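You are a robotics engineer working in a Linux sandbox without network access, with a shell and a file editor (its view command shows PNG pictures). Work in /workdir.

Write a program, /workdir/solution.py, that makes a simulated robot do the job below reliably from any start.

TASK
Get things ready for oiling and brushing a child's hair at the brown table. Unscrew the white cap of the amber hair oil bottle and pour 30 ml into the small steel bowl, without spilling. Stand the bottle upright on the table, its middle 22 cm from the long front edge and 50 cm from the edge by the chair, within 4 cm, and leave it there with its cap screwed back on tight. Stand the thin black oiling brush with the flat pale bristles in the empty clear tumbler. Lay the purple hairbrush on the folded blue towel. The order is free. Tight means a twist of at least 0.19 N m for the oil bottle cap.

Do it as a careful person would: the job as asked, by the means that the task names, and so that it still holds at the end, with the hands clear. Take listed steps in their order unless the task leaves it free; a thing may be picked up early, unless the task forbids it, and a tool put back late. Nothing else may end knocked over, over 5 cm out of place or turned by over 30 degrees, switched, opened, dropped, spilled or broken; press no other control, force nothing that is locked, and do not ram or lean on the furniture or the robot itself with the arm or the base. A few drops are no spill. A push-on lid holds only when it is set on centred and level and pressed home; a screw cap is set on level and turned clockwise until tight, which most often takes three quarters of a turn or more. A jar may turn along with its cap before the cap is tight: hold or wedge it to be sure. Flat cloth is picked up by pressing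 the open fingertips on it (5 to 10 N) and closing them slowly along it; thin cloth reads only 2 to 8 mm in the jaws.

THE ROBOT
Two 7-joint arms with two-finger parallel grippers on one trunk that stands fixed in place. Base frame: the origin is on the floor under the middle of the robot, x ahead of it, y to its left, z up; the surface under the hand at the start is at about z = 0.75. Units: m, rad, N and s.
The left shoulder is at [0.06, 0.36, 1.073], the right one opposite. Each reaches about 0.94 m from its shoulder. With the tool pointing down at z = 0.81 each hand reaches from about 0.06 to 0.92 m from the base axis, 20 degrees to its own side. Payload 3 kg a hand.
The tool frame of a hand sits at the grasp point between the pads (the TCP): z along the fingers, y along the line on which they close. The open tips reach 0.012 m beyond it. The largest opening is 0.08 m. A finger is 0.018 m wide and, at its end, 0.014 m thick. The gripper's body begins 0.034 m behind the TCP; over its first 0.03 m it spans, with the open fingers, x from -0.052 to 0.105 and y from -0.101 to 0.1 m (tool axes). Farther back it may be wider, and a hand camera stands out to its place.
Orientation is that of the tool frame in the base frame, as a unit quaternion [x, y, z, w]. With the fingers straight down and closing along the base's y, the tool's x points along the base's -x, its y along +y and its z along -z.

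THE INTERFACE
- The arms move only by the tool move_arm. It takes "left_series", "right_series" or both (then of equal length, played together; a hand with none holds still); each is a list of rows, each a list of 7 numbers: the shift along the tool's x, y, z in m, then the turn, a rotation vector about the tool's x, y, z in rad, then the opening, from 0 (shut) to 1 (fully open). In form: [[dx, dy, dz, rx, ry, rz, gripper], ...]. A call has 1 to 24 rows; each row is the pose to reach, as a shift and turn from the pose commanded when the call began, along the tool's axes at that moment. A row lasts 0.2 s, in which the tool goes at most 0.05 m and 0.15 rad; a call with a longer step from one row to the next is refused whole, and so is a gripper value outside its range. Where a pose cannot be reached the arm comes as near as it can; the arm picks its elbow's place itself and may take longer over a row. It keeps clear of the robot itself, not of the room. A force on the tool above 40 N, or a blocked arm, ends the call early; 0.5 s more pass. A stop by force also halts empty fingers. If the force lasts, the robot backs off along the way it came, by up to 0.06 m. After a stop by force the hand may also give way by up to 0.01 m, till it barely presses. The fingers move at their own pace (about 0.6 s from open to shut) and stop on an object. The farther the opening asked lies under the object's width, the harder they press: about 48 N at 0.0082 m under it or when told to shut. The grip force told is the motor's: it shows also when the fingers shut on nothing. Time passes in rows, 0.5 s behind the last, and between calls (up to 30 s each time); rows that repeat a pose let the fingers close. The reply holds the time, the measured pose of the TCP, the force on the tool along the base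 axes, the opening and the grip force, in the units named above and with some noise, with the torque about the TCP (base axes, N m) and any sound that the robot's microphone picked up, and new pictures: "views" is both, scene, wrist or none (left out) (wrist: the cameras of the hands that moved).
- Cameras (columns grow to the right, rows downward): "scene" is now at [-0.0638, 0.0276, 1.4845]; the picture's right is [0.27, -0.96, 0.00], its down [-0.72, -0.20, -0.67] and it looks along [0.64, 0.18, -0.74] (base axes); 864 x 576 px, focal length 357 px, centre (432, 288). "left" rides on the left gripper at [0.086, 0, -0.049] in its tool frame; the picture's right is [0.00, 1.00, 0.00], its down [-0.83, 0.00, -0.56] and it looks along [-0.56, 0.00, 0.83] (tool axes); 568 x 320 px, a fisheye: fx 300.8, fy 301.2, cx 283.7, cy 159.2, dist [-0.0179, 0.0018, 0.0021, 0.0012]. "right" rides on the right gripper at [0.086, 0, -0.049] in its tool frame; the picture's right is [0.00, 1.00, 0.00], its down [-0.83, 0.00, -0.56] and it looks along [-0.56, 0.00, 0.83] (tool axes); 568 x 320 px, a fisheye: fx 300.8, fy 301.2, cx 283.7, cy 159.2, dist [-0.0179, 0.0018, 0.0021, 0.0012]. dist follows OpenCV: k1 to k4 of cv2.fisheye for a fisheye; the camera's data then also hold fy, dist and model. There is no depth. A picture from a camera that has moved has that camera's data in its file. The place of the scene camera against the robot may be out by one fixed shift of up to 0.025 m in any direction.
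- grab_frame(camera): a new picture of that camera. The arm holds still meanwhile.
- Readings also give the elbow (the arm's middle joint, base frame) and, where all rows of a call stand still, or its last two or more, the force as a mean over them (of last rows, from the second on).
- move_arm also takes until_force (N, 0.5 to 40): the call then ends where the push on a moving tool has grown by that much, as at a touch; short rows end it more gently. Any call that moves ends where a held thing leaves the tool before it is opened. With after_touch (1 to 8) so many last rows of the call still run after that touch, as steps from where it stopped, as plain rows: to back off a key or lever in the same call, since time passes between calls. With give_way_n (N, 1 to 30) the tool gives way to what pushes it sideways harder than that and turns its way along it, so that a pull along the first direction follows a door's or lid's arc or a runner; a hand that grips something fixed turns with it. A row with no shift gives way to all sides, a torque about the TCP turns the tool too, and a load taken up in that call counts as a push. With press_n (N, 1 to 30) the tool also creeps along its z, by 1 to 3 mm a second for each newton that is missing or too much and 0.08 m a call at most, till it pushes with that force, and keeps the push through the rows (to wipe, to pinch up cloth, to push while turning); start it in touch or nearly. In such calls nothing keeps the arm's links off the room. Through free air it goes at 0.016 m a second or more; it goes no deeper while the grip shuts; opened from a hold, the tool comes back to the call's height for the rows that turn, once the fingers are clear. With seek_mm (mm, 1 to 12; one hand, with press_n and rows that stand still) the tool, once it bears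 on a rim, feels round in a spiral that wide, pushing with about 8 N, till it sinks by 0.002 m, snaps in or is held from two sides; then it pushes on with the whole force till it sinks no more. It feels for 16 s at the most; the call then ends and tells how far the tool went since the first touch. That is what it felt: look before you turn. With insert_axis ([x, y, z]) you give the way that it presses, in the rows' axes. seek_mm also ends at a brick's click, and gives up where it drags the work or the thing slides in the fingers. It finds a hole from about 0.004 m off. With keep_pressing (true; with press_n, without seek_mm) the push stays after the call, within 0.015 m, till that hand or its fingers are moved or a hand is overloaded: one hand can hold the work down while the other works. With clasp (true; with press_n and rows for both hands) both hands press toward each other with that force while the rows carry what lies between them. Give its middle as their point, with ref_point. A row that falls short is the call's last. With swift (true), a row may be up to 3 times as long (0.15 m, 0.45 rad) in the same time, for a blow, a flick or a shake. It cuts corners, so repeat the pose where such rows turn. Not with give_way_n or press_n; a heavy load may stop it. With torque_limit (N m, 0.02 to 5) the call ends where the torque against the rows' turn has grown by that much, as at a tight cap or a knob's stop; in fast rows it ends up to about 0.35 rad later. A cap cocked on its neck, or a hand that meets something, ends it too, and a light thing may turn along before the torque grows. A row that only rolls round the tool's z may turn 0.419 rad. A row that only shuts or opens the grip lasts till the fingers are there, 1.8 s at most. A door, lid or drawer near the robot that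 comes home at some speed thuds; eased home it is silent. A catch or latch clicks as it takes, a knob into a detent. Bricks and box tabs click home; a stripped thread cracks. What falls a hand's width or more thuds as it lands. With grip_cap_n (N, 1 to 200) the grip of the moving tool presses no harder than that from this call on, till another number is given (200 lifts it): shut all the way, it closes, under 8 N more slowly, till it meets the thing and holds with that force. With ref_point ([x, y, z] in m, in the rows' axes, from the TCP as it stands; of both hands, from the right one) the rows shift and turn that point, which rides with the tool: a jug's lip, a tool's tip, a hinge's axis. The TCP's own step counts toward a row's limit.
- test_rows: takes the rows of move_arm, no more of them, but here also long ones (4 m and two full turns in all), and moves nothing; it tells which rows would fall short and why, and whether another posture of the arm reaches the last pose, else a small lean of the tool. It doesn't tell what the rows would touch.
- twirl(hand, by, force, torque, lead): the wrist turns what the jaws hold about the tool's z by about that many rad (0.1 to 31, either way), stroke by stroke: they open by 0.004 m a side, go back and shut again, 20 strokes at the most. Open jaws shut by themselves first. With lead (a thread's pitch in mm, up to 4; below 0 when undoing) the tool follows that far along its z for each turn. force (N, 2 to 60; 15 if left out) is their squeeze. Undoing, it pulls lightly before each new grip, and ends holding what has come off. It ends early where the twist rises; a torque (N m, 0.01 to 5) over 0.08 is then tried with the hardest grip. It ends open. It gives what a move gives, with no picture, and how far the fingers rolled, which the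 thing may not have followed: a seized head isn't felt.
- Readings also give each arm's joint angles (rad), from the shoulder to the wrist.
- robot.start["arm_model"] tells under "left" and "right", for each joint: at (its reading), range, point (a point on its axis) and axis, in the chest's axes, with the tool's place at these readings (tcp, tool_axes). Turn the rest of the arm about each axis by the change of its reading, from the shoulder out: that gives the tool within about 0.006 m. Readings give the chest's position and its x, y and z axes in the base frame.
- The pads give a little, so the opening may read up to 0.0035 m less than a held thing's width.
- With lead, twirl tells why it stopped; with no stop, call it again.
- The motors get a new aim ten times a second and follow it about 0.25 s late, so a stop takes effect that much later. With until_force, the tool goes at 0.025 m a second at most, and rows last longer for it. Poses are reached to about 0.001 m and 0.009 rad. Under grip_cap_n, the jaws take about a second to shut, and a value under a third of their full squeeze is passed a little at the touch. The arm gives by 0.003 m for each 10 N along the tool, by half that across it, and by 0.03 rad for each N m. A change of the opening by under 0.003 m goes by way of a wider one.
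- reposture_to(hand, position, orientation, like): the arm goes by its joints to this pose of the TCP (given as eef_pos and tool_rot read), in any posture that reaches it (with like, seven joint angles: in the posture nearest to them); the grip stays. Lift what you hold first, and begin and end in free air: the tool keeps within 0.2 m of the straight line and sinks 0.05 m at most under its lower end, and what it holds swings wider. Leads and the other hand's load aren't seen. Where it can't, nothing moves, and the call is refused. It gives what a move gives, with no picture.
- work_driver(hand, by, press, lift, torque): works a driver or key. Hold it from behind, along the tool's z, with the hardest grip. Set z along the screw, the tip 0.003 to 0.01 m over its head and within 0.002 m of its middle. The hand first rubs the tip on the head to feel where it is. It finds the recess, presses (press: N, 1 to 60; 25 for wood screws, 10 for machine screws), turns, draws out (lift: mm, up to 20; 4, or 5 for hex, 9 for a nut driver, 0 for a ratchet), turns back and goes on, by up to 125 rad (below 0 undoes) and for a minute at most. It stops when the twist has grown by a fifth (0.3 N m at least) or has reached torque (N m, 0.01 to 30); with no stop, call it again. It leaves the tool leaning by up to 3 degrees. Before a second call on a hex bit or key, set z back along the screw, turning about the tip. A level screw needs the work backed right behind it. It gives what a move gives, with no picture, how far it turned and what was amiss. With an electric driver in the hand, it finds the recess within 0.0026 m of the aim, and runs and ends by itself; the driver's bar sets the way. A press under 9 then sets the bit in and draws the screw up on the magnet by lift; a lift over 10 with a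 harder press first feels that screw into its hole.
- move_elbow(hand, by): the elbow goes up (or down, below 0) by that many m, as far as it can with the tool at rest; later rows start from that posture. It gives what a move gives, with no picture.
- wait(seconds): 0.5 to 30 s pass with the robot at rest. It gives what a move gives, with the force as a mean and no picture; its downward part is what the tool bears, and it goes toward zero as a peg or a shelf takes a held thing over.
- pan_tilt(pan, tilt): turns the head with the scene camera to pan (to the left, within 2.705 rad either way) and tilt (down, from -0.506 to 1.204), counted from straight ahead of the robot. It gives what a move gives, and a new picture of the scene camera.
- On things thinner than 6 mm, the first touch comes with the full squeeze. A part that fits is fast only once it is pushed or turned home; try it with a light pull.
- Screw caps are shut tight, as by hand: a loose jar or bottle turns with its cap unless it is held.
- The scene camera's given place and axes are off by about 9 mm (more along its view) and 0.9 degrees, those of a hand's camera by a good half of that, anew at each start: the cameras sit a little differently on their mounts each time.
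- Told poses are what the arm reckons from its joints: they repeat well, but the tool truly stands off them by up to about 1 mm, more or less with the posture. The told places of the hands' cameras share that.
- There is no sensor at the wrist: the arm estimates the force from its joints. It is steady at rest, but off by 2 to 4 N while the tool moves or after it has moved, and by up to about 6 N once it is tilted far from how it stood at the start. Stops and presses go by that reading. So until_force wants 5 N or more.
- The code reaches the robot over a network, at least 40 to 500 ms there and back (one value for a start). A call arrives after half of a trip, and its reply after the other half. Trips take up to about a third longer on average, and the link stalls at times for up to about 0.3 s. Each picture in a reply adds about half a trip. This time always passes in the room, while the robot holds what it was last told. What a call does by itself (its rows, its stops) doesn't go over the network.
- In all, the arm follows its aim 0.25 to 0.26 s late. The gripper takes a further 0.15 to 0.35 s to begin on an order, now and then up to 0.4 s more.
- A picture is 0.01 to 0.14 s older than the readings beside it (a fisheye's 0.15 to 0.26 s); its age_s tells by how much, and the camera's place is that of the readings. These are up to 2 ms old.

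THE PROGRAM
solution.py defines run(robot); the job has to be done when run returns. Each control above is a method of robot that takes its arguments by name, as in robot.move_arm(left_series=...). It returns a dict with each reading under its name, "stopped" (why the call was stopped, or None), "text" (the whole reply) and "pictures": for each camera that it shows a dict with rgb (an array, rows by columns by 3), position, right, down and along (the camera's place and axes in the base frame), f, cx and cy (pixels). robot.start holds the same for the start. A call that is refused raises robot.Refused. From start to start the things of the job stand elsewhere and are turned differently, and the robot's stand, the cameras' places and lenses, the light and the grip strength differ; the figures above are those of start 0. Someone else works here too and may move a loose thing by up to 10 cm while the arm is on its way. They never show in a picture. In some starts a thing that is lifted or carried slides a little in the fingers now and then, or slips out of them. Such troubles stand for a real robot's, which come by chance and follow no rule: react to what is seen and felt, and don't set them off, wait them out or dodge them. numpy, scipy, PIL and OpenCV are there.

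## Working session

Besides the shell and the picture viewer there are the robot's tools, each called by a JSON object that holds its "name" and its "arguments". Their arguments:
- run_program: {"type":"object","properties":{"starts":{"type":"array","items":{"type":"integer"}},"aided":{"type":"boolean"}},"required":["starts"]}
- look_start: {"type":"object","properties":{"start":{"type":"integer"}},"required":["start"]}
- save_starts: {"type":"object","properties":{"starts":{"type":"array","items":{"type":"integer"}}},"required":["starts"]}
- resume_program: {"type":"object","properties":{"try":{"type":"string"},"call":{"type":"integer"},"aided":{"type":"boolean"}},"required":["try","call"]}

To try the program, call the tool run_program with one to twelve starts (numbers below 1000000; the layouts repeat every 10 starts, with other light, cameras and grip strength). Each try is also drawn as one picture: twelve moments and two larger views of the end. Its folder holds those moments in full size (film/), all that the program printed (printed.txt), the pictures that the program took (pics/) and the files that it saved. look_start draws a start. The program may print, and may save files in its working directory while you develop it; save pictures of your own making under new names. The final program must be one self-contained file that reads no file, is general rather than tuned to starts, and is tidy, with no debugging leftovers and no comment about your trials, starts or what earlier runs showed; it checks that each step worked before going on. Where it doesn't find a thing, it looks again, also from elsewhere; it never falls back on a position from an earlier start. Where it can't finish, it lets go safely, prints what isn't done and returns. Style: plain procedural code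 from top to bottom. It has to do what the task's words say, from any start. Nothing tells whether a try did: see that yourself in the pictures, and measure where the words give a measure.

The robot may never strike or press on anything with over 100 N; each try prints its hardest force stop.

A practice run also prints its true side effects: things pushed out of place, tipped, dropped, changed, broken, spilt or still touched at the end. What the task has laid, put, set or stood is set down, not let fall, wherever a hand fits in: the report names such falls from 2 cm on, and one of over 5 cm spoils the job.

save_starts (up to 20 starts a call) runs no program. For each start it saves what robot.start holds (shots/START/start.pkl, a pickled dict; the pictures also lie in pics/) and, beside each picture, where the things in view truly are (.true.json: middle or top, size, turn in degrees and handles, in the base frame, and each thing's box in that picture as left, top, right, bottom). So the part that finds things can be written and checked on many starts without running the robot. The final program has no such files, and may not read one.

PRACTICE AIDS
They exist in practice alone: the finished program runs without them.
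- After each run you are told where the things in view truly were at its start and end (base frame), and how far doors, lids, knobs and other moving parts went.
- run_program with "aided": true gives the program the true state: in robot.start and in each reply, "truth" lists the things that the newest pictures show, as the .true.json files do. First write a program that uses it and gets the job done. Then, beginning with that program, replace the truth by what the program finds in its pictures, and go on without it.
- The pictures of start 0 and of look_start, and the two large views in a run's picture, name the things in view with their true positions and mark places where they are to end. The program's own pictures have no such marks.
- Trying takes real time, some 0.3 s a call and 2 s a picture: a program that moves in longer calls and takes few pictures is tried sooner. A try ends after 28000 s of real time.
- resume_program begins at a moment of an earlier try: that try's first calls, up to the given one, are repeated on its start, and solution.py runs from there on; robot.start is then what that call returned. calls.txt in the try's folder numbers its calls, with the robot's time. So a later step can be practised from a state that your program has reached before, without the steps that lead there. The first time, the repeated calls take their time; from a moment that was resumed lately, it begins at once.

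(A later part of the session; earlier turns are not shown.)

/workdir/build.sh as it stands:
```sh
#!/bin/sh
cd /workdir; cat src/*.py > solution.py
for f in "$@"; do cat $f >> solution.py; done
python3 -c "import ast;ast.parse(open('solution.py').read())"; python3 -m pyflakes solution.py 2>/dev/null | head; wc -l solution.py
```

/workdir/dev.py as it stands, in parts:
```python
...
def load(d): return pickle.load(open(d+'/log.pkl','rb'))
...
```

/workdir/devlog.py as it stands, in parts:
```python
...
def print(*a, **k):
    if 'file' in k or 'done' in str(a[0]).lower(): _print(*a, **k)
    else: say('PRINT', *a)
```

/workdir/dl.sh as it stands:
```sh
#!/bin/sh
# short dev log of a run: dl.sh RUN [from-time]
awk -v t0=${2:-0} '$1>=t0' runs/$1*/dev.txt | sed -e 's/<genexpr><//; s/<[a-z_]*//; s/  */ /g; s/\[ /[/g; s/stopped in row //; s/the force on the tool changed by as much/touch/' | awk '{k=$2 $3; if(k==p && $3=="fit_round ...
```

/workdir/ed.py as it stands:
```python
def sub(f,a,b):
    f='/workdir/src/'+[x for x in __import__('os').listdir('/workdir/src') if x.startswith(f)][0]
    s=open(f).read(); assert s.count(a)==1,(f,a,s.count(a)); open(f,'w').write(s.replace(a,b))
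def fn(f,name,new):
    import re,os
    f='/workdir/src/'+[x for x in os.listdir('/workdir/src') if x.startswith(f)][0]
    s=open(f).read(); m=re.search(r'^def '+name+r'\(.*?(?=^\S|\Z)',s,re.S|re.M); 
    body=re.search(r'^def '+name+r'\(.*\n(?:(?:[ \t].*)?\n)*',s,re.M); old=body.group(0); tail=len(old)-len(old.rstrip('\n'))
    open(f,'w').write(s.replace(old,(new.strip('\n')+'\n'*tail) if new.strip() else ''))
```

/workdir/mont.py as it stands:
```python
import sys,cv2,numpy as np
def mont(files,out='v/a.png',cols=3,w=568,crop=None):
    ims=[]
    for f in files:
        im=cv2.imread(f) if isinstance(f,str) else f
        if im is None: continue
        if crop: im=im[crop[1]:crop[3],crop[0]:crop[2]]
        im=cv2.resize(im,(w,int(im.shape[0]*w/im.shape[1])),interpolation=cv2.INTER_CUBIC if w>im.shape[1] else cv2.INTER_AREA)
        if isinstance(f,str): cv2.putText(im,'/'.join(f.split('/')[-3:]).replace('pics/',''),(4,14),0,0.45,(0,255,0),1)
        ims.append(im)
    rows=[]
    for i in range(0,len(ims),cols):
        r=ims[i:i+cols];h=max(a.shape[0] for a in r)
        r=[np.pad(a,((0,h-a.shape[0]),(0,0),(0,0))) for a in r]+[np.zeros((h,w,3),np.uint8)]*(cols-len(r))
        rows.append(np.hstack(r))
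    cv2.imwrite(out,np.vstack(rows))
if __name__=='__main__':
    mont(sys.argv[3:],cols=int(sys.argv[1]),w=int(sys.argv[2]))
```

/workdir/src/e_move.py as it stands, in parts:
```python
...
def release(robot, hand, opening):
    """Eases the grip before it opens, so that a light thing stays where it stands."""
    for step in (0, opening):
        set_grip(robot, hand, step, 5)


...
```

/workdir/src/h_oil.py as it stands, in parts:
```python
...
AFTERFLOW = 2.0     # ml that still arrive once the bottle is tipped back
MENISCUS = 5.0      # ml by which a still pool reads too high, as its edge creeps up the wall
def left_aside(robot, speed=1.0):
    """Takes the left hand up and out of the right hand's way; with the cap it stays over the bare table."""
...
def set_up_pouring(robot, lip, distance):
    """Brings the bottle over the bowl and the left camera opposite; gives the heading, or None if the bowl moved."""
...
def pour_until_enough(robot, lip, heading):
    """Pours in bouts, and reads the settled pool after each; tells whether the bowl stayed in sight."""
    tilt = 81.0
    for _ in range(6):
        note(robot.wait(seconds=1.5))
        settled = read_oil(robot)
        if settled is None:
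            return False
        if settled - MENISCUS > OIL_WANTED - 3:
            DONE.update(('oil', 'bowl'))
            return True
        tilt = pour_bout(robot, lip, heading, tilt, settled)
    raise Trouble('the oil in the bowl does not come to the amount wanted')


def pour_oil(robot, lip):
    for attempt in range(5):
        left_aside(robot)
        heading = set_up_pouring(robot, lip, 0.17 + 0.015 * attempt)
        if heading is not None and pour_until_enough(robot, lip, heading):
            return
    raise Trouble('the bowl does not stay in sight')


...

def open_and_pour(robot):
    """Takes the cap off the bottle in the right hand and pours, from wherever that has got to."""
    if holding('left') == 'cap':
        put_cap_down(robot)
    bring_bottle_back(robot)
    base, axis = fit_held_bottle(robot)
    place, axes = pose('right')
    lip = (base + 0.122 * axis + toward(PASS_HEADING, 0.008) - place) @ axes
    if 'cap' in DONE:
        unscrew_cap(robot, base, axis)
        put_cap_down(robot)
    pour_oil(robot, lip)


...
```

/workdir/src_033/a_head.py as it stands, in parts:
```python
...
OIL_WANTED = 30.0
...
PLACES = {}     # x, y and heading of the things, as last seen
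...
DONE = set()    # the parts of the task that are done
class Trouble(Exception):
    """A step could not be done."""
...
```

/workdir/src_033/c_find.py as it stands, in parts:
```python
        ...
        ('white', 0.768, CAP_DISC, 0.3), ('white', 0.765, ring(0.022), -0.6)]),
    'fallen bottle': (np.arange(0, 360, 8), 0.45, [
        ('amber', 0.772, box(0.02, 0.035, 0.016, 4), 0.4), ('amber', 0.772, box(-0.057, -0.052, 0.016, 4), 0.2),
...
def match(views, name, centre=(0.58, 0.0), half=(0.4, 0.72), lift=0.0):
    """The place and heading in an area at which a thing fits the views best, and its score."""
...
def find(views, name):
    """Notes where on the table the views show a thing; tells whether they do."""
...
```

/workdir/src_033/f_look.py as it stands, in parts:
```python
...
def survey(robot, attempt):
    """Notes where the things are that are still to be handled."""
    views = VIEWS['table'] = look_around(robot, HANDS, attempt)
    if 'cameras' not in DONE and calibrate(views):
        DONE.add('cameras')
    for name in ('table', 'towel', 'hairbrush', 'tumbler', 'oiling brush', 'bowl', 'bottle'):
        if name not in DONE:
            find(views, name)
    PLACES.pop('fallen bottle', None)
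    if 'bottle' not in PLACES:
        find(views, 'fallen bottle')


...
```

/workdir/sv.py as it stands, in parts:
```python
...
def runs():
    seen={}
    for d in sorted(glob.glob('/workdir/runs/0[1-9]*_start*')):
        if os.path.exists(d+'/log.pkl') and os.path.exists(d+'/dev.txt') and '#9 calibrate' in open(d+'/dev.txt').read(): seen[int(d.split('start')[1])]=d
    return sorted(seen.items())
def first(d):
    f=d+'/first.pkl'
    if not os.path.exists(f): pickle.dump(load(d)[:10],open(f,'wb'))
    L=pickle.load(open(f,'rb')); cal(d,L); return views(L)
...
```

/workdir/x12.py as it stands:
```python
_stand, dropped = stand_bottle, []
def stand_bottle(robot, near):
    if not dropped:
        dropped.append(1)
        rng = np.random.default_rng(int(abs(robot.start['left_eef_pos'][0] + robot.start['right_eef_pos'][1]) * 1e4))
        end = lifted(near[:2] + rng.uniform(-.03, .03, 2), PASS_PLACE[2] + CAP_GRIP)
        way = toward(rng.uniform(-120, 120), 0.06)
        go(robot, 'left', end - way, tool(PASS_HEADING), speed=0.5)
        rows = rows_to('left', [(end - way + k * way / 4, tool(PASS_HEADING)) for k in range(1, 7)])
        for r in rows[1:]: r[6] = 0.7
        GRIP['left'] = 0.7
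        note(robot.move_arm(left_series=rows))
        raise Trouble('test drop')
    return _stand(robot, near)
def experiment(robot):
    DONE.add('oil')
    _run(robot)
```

```bash
cd /workdir && grep -E 'PRINT|hairbrush' runs/036_start7/dev.txt | sed 's/<genexpr><//; s/  */ /g' | cut -c1-150 | head -30; echo; for s in 0 1 2 3 4 5 6 7 8 9; do echo "5$s: $(grep PRINT runs/034_start5$s/dev.txt | head -4 | sed 's/PRINT Trouble://; s/  */ /g' | tr '\n' ';') oil $(grep read_oil runs/034_start5$s/dev.txt | grep pour_until | awk '{print $5}' | tr '\n' ' ' | awk '{print $NF}')"; done; cat sv.py
```

```text
 26.1 #9 match find hairbrush [ 0.381 -0.05 270. ] 0.78 err [-0. 0.] 0 cpu 2.6
 26.1 #9 match find hairbrush [ 0.376 -0.032 270. ] 0.32 err [-5. 18.] 0 cpu 2.6
 26.1 #9 match find hairbrush [ 0.373 -0.018 271. ] 0.27 err [-8. 32.] 1 cpu 2.6
 26.1 #9 choose choose_grasp<pick_up the hairbrush ('left', -0.05, 180) of 10 
 56.8 #10 match look_again hairbrush [ 0.381 -0.049 270. ] 0.93 err [-0. 1.] 0 
 59.1 #11 match look_again hairbrush [ 0.427 -0.102 278. ] 0.88 err [-1. 4.] 0 
 65.2 PRINT Trouble: there is no clear way to the hairbrush
 65.2 TROUBLE there is no clear way to the hairbrush
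 98.6 #21 match find hairbrush [ 0.428 -0.106 278. ] 0.76 err [-0. 0.] 0 cpu 2.4
 98.6 #21 match find hairbrush [ 0.426 -0.127 276. ] 0.33 err [ -2. -21.] -2 cpu 2.5
 98.6 #21 match find hairbrush [ 0.427 -0.152 278. ] 0.23 err [ -1. -46.] 0 cpu 2.4
 215.8 PRINT Trouble: test drop
 252.2 #41 match find hairbrush [ 0.428 -0.105 278. ] 0.72 err [-0. 1.] 0 cpu 2.7
 252.2 #41 match find hairbrush [ 0.408 -0.019 101. ] 0.25 err [-20. 87.] -177 cpu 2.7
 252.2 #41 match find hairbrush [ 0.408 -0.07 276. ] 0.21 err [-20. 36.] -2 cpu 2.6
 283.1 PRINT Trouble: the top of the bottle is not to be made out
 319.7 #56 match find hairbrush [ 0.428 -0.105 278. ] 0.78 err [-0. 1.] 0 cpu 2.4
 319.7 #56 match find hairbrush [ 0.431 -0.131 276. ] 0.32 err [ 3. -25.] -2 cpu 2.4
 319.7 #56 match find hairbrush [ 0.415 -0.034 103. ] 0.24 err [-13. 72.] -175 cpu 2.3
 465.6 #66 choose choose_grasp<choose_grasp the hairbrush ('left', -0.05, 180) of 10 
 470.4 #67 match look_again hairbrush [ 0.428 -0.104 278. ] 0.93 err [-0. 2.] 0 
 472.6 #68 match look_again hairbrush [ 0.428 -0.106 278. ] 0.74 err [-0. 0.] 0 
 478.8 #68 lower pick_up<carry_hairbrush False z 0.7649 aim 0.7655 
 483.3 #68 choose carry_hairbrush<lay_hairbrush the towel 180 of 2 
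 489.1 #69 towel_misfit carry_hairbrush<lay_hairbrush 0.00081 
 495.9 STOP lower<carry_hairbrush stopped in row 23 (left hand): the force on the tool changed by as muc [] [0.3504, 0.2925, 0.8202] [0.4503, -0.4199,
 495.9 #69 lower carry_hairbrush<lay_hairbrush True z 0.8202 aim 0.8000 
 502.1 #71 match look_again hairbrush [0.4 0.293 1. ] 0.96 err [ 1. -1.] 0 
 548.8 END {'cap', 'hairbrush', 'towel', 'oil', 'tumbler', 'oiling brush', 'bottle', 'cameras'}

50:  28.9 there is no clear way to the hairbrush; oil 35.5
51:  oil 34.5
52:  26.6 there is no clear way to the hairbrush; 136.1 the oiling brush is not properly between the fingers; oil 36.0
53:  457.8 the bottle has slipped out of the left hand; 543.8 the fallen bottle does not stay in its place; 629.8 the fallen bottle does not stay in its place; 713.2 the fallen bottle does not stay in its place; oil 36.0
54:  84.4 the hairbrush has slipped out of the left hand; oil 33.5
55:  27.6 there is no clear way to the hairbrush; 514.8 something is in the way of the left hand; oil 36.5
56:  oil 35.0
57:  330.5 stopped in row 1 (left hand): the arm was blocked (arm near the other arm); the commanded pose is now the measured one; oil 32.5
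58:  oil 35.0
59:  oil 35.5
from dev import *
import json
DONE.add('cap')
def truth(s):
    T={}
    for f in glob.glob(f'/workdir/shots/{s%10}/pics/*.true.json'):
        d=json.load(open(f))
        for t in (d if isinstance(d,list) else d.get('things',d.get('truth',[]))): T[t['name']]=t
    return T
NM={'towel':'folded hand towel','bottle':'hair oil bottle','bowl':'steel oil bowl'}
def runs():
    seen={}
    for d in sorted(glob.glob('/workdir/runs/0[1-9]*_start*')):
        if os.path.exists(d+'/log.pkl') and os.path.exists(d+'/dev.txt') and '#9 calibrate' in open(d+'/dev.txt').read(): seen[int(d.split('start')[1])]=d
    return sorted(seen.items())
def first(d):
    f=d+'/first.pkl'
    if not os.path.exists(f): pickle.dump(load(d)[:10],open(f,'wb'))
    L=pickle.load(open(f,'rb')); cal(d,L); return views(L)
def margin(V,name,c):
    t=match(V,name,c,0.012)
    keep=[v['hidden'].copy() for v in V]
    R={'bowl':.05,'bottle':.03,'tumbler':.05,'oiling brush':.09,'hairbrush':.12,'towel':.15}[name]
    for v in V:
        pts=np.concatenate([lifted(c[:2]+ring(R),z) for z in (0.75,{'bottle':.88,'tumbler':.85}.get(name,.79))])
        px=project(v,pts)
        if np.abs(px).max()<2000: cv2.fillConvexPoly(v['hidden'],cv2.convexHull(px.astype(np.int32)),1.0)
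    f=match(V,name)
    for v,k in zip(V,keep): v['hidden']=k
    return t,f
if __name__=='__main__':
    names=sys.argv[1].split(','); part=int(sys.argv[2]); 
    for s,d in runs()[part::2]:
        V=first(d); T=truth(s); out=[]
        for n in names:
            c=np.array(T[NM.get(n,n)]['centre']); t,f=margin(V,n,c)
            out.append('%s %.2f/%.2f(%.2f,%.2f)'%(n[:3],t[1],f[1],*f[0][:2]))
        print(s,*out,flush=True)
```

```bash
cd /workdir && W=170 ./dl.sh 034_start55 440 | awk '$1<620' | grep -v 'match find' | head -40; echo ======; W=200 ./dl.sh 034_start57 295 | awk '$1<400' | grep -v 'read_oil' | head -30; echo =====; W=170 ./dl.sh 034_start52 100 | awk '$1<200' | grep -v 'towel\|tumbler \|table\|bowl\|hairbrush\|find bottle' | head -30
```

```text
 448.7 STOP screw_cap_on the twist at the wrist rose to the torque asked for ['rolled: 4.468'] [0.4906, -0.0239, 1.0374] [0.489, -0.016, 0.9454]
 460.4 #76 fit_round fit_bottle [0.4901 -0.0228 1.0328] tilt [-0.1 0.3] q 0.55 
 466.7 #76 lower grip_top False z 1.0370 aim 1.0368 
 468.4 #76 set_grip take left 0.00 -> 0.0239 34.7N 
 479.3 #76 choose way_to the bottle (100, 90) of 26 
 489.2 STOP lower 23 (left hand): the force on the tool changed by as muc [] [0.5178, -0.0363, 0.8726] [0.4498, -0.42, 1.1]
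 489.2 #76 lower stand_bottle True z 0.8726 aim 0.8610 
 493.6 #77 match look_again bottle [0.515 -0.032 0. ] 1.00 
 500.7 #77 choose choose_grasp the hairbrush ('left', -0.05, 180) of 9 
 505.9 #78 match look_again hairbrush [0.379 -0.048 270. ] 0.95 
 508.1 #79 match look_again hairbrush [0.379 -0.052 270. ] 0.73 
 512.6 STOP lower 1 (left hand): touch [] [0.3794, -0.0021, 0.781] [0.4497, -0.42, 1.1]
 513.7 STOP lower 1 (left hand): touch [] [0.3798, -0.0022, 0.781] [0.4497, -0.42, 1.1]
 514.8 STOP lower 1 (left hand): touch [] [0.3801, -0.0021, 0.7806] [0.4497, -0.4199, 1.1001]
 514.8 PRINT Trouble: something is in the way of the left hand
 514.8 TROUBLE something is in the way of the left hand
 553.5 #89 choose way_to the bottle (100, 90) of 26 
 565.5 #90 match look_again bottle [0.515 -0.033 0. ] 1.05 
 567.5 #91 match look_again bottle [0.516 -0.031 0. ] 0.85 
 575.7 #93 fit_round fit_bottle [0.5161 -0.0358 0.868 ] tilt [0. -0.] q 0.71 
 581.8 #93 lower grip_top False z 0.8721 aim 0.8720 
 583.7 #93 set_grip take left 0.00 -> 0.0239 35.1N 
 586.8 #93 bare_spot stand_bottle_aside [0.613 -0.038] 
 586.8 #93 choose way_to the bottle (100, 90) of 26 
 597.2 STOP lower 23 (left hand): the force on the tool changed by as muc [] [0.6138, -0.0384, 0.8719] [0.4502, -0.4201, 1.0999]
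 597.2 #93 lower stand_bottle True z 0.8719 aim 0.8610 
 601.6 #94 match look_again bottle [0.612 -0.036 0. ] 0.99 
 606.7 #94 choose choose_grasp the hairbrush ('left', -0.065, 180) of 10 
 613.4 #95 match look_again hairbrush [0.404 -0.092 273. ] 0.94 
 615.7 #96 match look_again hairbrush [0.404 -0.093 273. ] 0.77 
======
 328.9 STOP pour_bout 1 (left hand): the arm was blocked (arm near the other [] [0.3399, -0.1718, 0.9166] [0.3854, -0.3326, 0.8281]
 330.5 PRINT Trouble: 1 (left hand): the arm was blocked (arm near the other arm); the commanded pose is now the measured one
 354.2 #63 fit_round fit_bottle [0.4894 -0.0213 1.0335] tilt [0.3 0.1] q 0.70 
 356.4 #63 choose set_up_pouring the bowl 105 of 6 
 360.7 #63 choose set_up_pouring look into the bowl (array([0.3388, -0.1666, 0.9171]), array([-255., 98., 0.])) of 6 
 364.1 #64 match look_again bowl [0.36 -0.244 0. ] 0.94 
 368.8 #65 match look_again bowl [0.359 -0.243 0. ] 0.79 
=====
 121.0 #20 match look_again oiling brush [0.447 -0.377 172.5 ] 0.56 
 123.5 #21 match look_again oiling brush [0.447 -0.378 171.6667] 0.92 
 129.8 #21 lower pick_up False z 0.7630 aim 0.7625 
 133.2 #21 set_grip take right 0.00 -> 0.0000 2.3N 
 134.5 #21 set_grip take right 0.00 -> 0.0000 1.9N 
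 136.1 PRINT Trouble: the oiling brush is not properly between the fingers
 136.1 TROUBLE the oiling brush is not properly between the fingers
 176.2 #31 match find oiling brush [0.447 -0.317 172.5 ] 0.85 cpu 4.0
 176.2 #31 choose choose_grasp the oiling brush ('right', -0.06, 180) of 42 
```

```bash
cd /workdir && W=220 ./dl.sh 034_start57 255 | awk '$1<420' | awk '/read_oil/{printf "%s:%s/%s ", $1,$5,$7; next} {print}' | head -40; grep -n "blocked" runs/03*/dev.txt | cut -c1-220 | head; grep -B3 -A3 '328.9 s' runs/034_start57/calls.txt
```

```text
 262.8 #27 bare_spot cap_spot [0.51 0.04] 
 263.7 #27 choose way_to the cap (100, 90) of 26 
 273.3 STOP lower 20 (left hand): the force on the tool changed by as muc [] [0.5105, 0.0401, 0.7654] [0.4894, -0.3005, 0.9466]
 273.3 #27 lower set_cap_down True z 0.7654 aim 0.7600 
 274.4 #27 set_grip release left 0.00 -> 0.0245 8.0N 
 280.8 #27 choose set_up_pouring the bowl 105 of 6 
 285.1 #27 choose set_up_pouring look into the bowl (array([0.3398, -0.1716, 0.9171]), array([-255., 98., 0.])) of 6 
 289.2 #28 match look_again bowl [0.359 -0.244 0. ] 0.90 
 293.7 #29 match look_again bowl [0.359 -0.242 0. ] 0.78 
296.0:0.0/70.3 298.9:0.0/81.0 299.8:0.0/81.5 300.8:0.0/81.5 301.7:0.0/82.6 302.6:0.0/82.7 303.6:0.0/83.4 304.5:0.0/83.5 305.4:0.0/84.5 306.4:0.0/84.5 307.3:0.0/85.0 308.2:0.0/85.7 309.2:0.0/86.1 310.1:0.0/86.2 311.1:0.0/87.4 312.0:0.0/87.5 312.9:1.9/87.7 313.9:2.6/88.5 314.8:3.9/89.0 315.7:6.8/89.2 316.7:11.6/89.1 317.6:13.4/89.6 318.6:14.2/89.7 319.9:17.2/90.3 320.8:18.4/90.3 321.7:20.8/90.9 322.6:20.3/90.9 323.6:20.8/91.0 324.9:21.6/91.5 325.8:20.8/91.5 326.7:23.8/91.9 327.6:23.3/91.9  328.9 STOP pour_bout 1 (left hand): the arm was blocked (arm near the other [] [0.3399, -0.1718, 0.9166] [0.3854, -0.3326, 0.8281]
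 330.5 PRINT Trouble: 1 (left hand): the arm was blocked (arm near the other arm); the commanded pose is now the measured one
 354.2 #63 fit_round fit_bottle [0.4894 -0.0213 1.0335] tilt [0.3 0.1] q 0.70 
 356.4 #63 choose set_up_pouring the bowl 105 of 6 
 360.7 #63 choose set_up_pouring look into the bowl (array([0.3388, -0.1666, 0.9171]), array([-255., 98., 0.])) of 6 
 364.1 #64 match look_again bowl [0.36 -0.244 0. ] 0.94 
 368.8 #65 match look_again bowl [0.359 -0.243 0. ] 0.79 
371.1:30.2/70.3 373.8:31.6/81.0 374.7:31.1/81.5 375.6:31.1/81.6 376.6:31.6/82.4 377.5:30.2/83.0 378.4:30.6/83.0 379.4:32.1/83.9 380.3:31.6/83.9 381.3:31.6/84.7 382.2:31.1/85.5 383.1:30.2/85.3 384.1:31.1/85.9 385.0:32.5/86.5 385.9:32.1/87.0 386.9:30.6/87.6 387.8:31.6/88.2 388.7:32.5/88.3 389.7:32.1/88.9 390.6:30.6/89.4 391.5:32.1/89.9 392.5:31.6/89.9 393.4:31.6/91.0 394.4:32.1/90.9 395.4:30.6/92.1 396.3:31.1/92.1 397.2:34.0/92.6 401.1:32.5/70.0  413.1 #93 choose way_to the cap (100, 90) of 69 
 416.8 #94 fit_loose_cap locate_cap 1.00 [0.51 0.041 0. ] None 
runs/034_start57/dev.txt:92: 328.9 STOP pour_bout<pour_until_enough stopped in row 1 (left hand): the arm was blocked (arm near the other  [] [0.3399, -0.1718, 0.9166] [0.3854, -0.3326, 0.8281]
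runs/034_start57/dev.txt:93: 330.5 PRINT Trouble: stopped in row 1 (left hand): the arm was blocked (arm near the other arm); the commanded pose is now the measured one
206 326.8 s grab_frame
207 327.6 s move_arm
208 327.7 s grab_frame
209 328.9 s move_arm
210 330.5 s move_arm
211 330.6 s test_rows
212 332.1 s move_arm
```

```bash
cd /workdir && ls runs/034_start57/film; python3 - <<'E'
from dev import *
L=load('runs/034_start57')
for i,l in enumerate(L):
    n=l['now']
    if 290<n['clock']<385 and (i%4==0 or 322<n['clock']<332): print(i,l['tag'][:20],n['clock'],n['left_eef_pos'],n['left_elbow'],n['right_eef_pos'],n['right_elbow'],n['left_ft_force'],n['right_ft_force'])
E
```

```text
00_0s.png
01_24s.png
02_68s.png
03_93s.png
04_114s.png
05_150s.png
06_179s.png
07_249s.png
08_293s.png
09_364s.png
10_428s.png
11_536s.png
32 read_oil<pour_bout 299.8 [0.34, -0.1718, 0.9166] [0.1771, 0.2251, 1.347] [0.3803, -0.333, 0.8199] [0.1699, -0.3532, 1.3801] [-1.2, -0.6, 1.0] [-0.8, 2.3, 0.8]
36 read_oil<pour_bout 303.6 [0.3401, -0.1719, 0.9166] [0.1771, 0.2251, 1.347] [0.381, -0.3334, 0.8199] [0.17, -0.3522, 1.38] [1.6, 0.5, 2.7] [-1.3, 1.5, 1.5]
40 read_oil<pour_bout 307.3 [0.34, -0.1719, 0.9166] [0.1771, 0.2251, 1.347] [0.3816, -0.3332, 0.8175] [0.1718, -0.351, 1.3802] [0.4, -0.8, 0.7] [0.5, 2.2, 0.0]
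44 read_oil<pour_bout 311.1 [0.3398, -0.1719, 0.9167] [0.1771, 0.2251, 1.347] [0.3821, -0.3332, 0.8197] [0.17, -0.3501, 1.3811] [-1.3, -0.4, 2.6] [-2.4, 3.2, 1.2]
48 read_oil<pour_bout 314.8 [0.3399, -0.1718, 0.9166] [0.1771, 0.2251, 1.347] [0.3831, -0.333, 0.8228] [0.1669, -0.3491, 1.3818] [-0.5, -1.3, 2.0] [-0.6, 3.1, -0.1]
52 read_oil<pour_bout 318.6 [0.3399, -0.1718, 0.9166] [0.1771, 0.2251, 1.347] [0.3838, -0.3328, 0.8251] [0.1628, -0.349, 1.3831] [1.1, -1.0, 0.8] [-1.6, 3.1, 1.1]
56 read_oil<pour_bout 322.6 [0.3399, -0.1718, 0.9166] [0.1771, 0.2251, 1.347] [0.3844, -0.3325, 0.8258] [0.1629, -0.349, 1.383] [1.2, -1.4, 2.1] [-0.1, 1.9, 0.8]
57 read_oil<pour_bout 323.6 [0.34, -0.1717, 0.9166] [0.1771, 0.2251, 1.347] [0.3845, -0.3334, 0.8258] [0.162, -0.3489, 1.383] [1.8, -1.8, 1.1] [-1.8, 2.0, 2.0]
58 read_oil<pour_bout 324.9 [0.3398, -0.1719, 0.9166] [0.1771, 0.2251, 1.347] [0.3848, -0.3323, 0.8271] [0.1618, -0.348, 1.383] [0.8, -1.3, 0.6] [-1.0, 2.2, 1.7]
59 read_oil<pour_bout 325.8 [0.3398, -0.1718, 0.9166] [0.1771, 0.2251, 1.347] [0.385, -0.3324, 0.8272] [0.161, -0.3489, 1.3828] [0.9, -0.9, 1.4] [-1.0, 1.8, 2.1]
60 read_oil<pour_bout 326.7 [0.3398, -0.1718, 0.9166] [0.1771, 0.2251, 1.347] [0.385, -0.3324, 0.8275] [0.1621, -0.3482, 1.3829] [0.3, -1.3, 1.5] [-0.6, 2.1, 0.6]
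61 read_oil<pour_bout 327.6 [0.3398, -0.1718, 0.9167] [0.1771, 0.2251, 1.347] [0.3855, -0.3325, 0.8283] [0.1599, -0.349, 1.3839] [-0.7, -1.9, 1.5] [-1.5, 2.4, 2.4]
64 look_again<set_up_po 364.1 [0.337, -0.1664, 0.9974] [0.1469, 0.2579, 1.3712] [0.3761, -0.3811, 0.9101] [0.145, -0.388, 1.3869] [-1.2, -1.3, 0.8] [-0.8, 0.8, 0.6]
68 read_oil<pour_bout 374.7 [0.3395, -0.1665, 0.9176] [0.1829, 0.2329, 1.347] [0.3798, -0.3348, 0.82] [0.1711, -0.3518, 1.3801] [-0.4, 0.1, 1.4] [0.5, 1.7, 0.7]
72 read_oil<pour_bout 378.4 [0.3395, -0.1665, 0.9176] [0.1829, 0.2329, 1.347] [0.3809, -0.3347, 0.8187] [0.171, -0.3509, 1.3799] [-0.4, -1.2, 0.6] [-0.2, 2.7, 0.7]
76 read_oil<pour_bout 382.2 [0.3395, -0.1665, 0.9176] [0.1829, 0.2329, 1.347] [0.382, -0.3341, 0.8174] [0.1722, -0.3491, 1.38] [0.6, 0.4, 1.4] [0.6, 3.0, 0.2]
```

```bash
cd /workdir && cat > t80.py <<'E'
from sv import *
part=int(sys.argv[1])
for s,d in [r for r in runs() if r[0]>=30][part::2]:
    V=first(d); a=match(V,'bottle'); b=match(V,'fallen bottle')
    print(s,'stand %.2f fallen %.2f'%(a[1],b[1]), np.round(b[0][:2]-a[0][:2],2), end=' | ',flush=True)
E
(python3 t80.py 0 > /tmp/a0 & python3 t80.py 1 > /tmp/a1; wait; cat /tmp/a0; echo; cat /tmp/a1)
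```

```text
30 stand 0.84 fallen 0.28 [ 0.01 -0.03] | 32 stand 0.82 fallen 0.25 [ 0.43 -0.26] | 34 stand 0.79 fallen 0.28 [-0.14 -0.19] | 36 stand 0.87 fallen 0.22 [-0.24 -0.38] | 38 stand 0.81 fallen 0.27 [ 0.04 -0.28] | 41 stand 0.82 fallen 0.28 [-0.14 -0.14] | 43 stand 0.96 fallen 0.30 [ 0.36 -0.31] | 46 stand 0.71 fallen 0.27 [-0.17 -0.25] | 50 stand 0.86 fallen 0.28 [ 0.02 -0.03] | 52 stand 0.78 fallen 0.25 [ 0.48 -0.16] | 54 stand 0.72 fallen 0.27 [-0.1  -0.26] | 56 stand 0.83 fallen 0.23 [-0.24 -0.38] | 58 stand 0.89 fallen 0.26 [ 0.04 -0.28] | 
31 stand 0.84 fallen 0.28 [-0.2 -0.2] | 33 stand 0.96 fallen 0.28 [ 0.02 -0.02] | 35 stand 0.87 fallen 0.25 [-0.04 -0.  ] | 37 stand 0.72 fallen 0.31 [ 0.03 -0.02] | 39 stand 0.78 fallen 0.33 [-0.   -0.02] | 42 stand 0.86 fallen 0.23 [-0.23 -0.3 ] | 44 stand 0.82 fallen 0.29 [ 0.44 -0.15] | 48 stand 0.83 fallen 0.25 [ 0.04 -0.28] | 51 stand 0.93 fallen 0.28 [ 0.03 -0.02] | 53 stand 0.44 fallen 0.90 [-0.02 -0.04] | 55 stand 0.85 fallen 0.26 [-0.03  0.01] | 57 stand 0.87 fallen 0.32 [ 0.03 -0.02] | 59 stand 0.72 fallen 0.33 [-0.   -0.02] | 
```

```bash
cd /workdir && python3 - <<'E'
from ed import *
sub('f', """    PLACES.pop('fallen bottle', None)
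    if 'bottle' not in PLACES:
        find(views, 'fallen bottle')
""", """    if 'bottle' not in DONE and find(views, 'fallen bottle'):
        PLACES.pop('bottle', None)
""")
sub('c', "'fallen bottle': (np.arange(0, 360, 8), 0.45, [", "'fallen bottle': (np.arange(0, 360, 8), 0.5, [")
sub('h', "        if settled - MENISCUS > OIL_WANTED - 3:", "        if settled - MENISCUS > OIL_WANTED - AFTERFLOW:")
fn('h', 'pour_oil', '''
def pour_oil(robot, lip, attempt):
    """Pours while the left camera watches the bowl, from a little farther off at each new try."""
    for step in range(attempt, attempt + 4):
        left_aside(robot)
        heading = set_up_pouring(robot, lip, 0.18 + 0.015 * step)
        if heading is not None and pour_until_enough(robot, lip, heading):
            return
    raise Trouble('the bowl does not stay in sight')
''')
sub('h', "def open_and_pour(robot):", "def open_and_pour(robot, attempt):")
sub('h', "    pour_oil(robot, lip)\n", "    pour_oil(robot, lip, attempt)\n")
sub('h', "                open_and_pour(robot)\n", "                open_and_pour(robot, attempt)\n")
E
```

```text
(no output)
```

```bash
cd /workdir
cat x6.py && ./build.sh devlog.py x6.py
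```

```text
def experiment(robot):
    _run(robot)
    if 'oil' not in DONE or 'bottle' not in DONE: return
    c=lifted(PLACES['bowl'],0.779); options=[]
    for hand in HANDS:
        for h in range(0,360,20):
            for s in (90,-90):
                p=c+toward(h+s,0.037); gap=clearance(p,tool(h),0.4,'bowl')
                if gap>0.004:
                    hh=100 if hand=='right' else 260
                    options.append((wrist_strain(hand,p,tool(h))-50*gap+(hand=='left'),hand,[(lifted(p,1.0),tool(h)),(p,tool(h))],(hand,h,s)))
    hand,h,s=choose(robot,options,'dump'); p=c+toward(h+s,0.037); GRIP[hand]=0.4
    travel(robot,hand,p+0.03*UP,tool(h),1.02); go(robot,hand,p,speed=0.3); set_grip(robot,hand,0,30)
    rise(robot,hand,0.97,speed=0.2); hh=bearing(hand,p)-SIDE[hand]*100; q=np.array([0.47,-0.2 if hand=='right' else 0.0,0.97])
    go(robot,hand,q,tool(hh),speed=0.25); go(robot,hand,q-0.08*UP,tool(hh,-20),speed=0.4); robot.wait(seconds=15); look(robot,hand)
1808 solution.py
```

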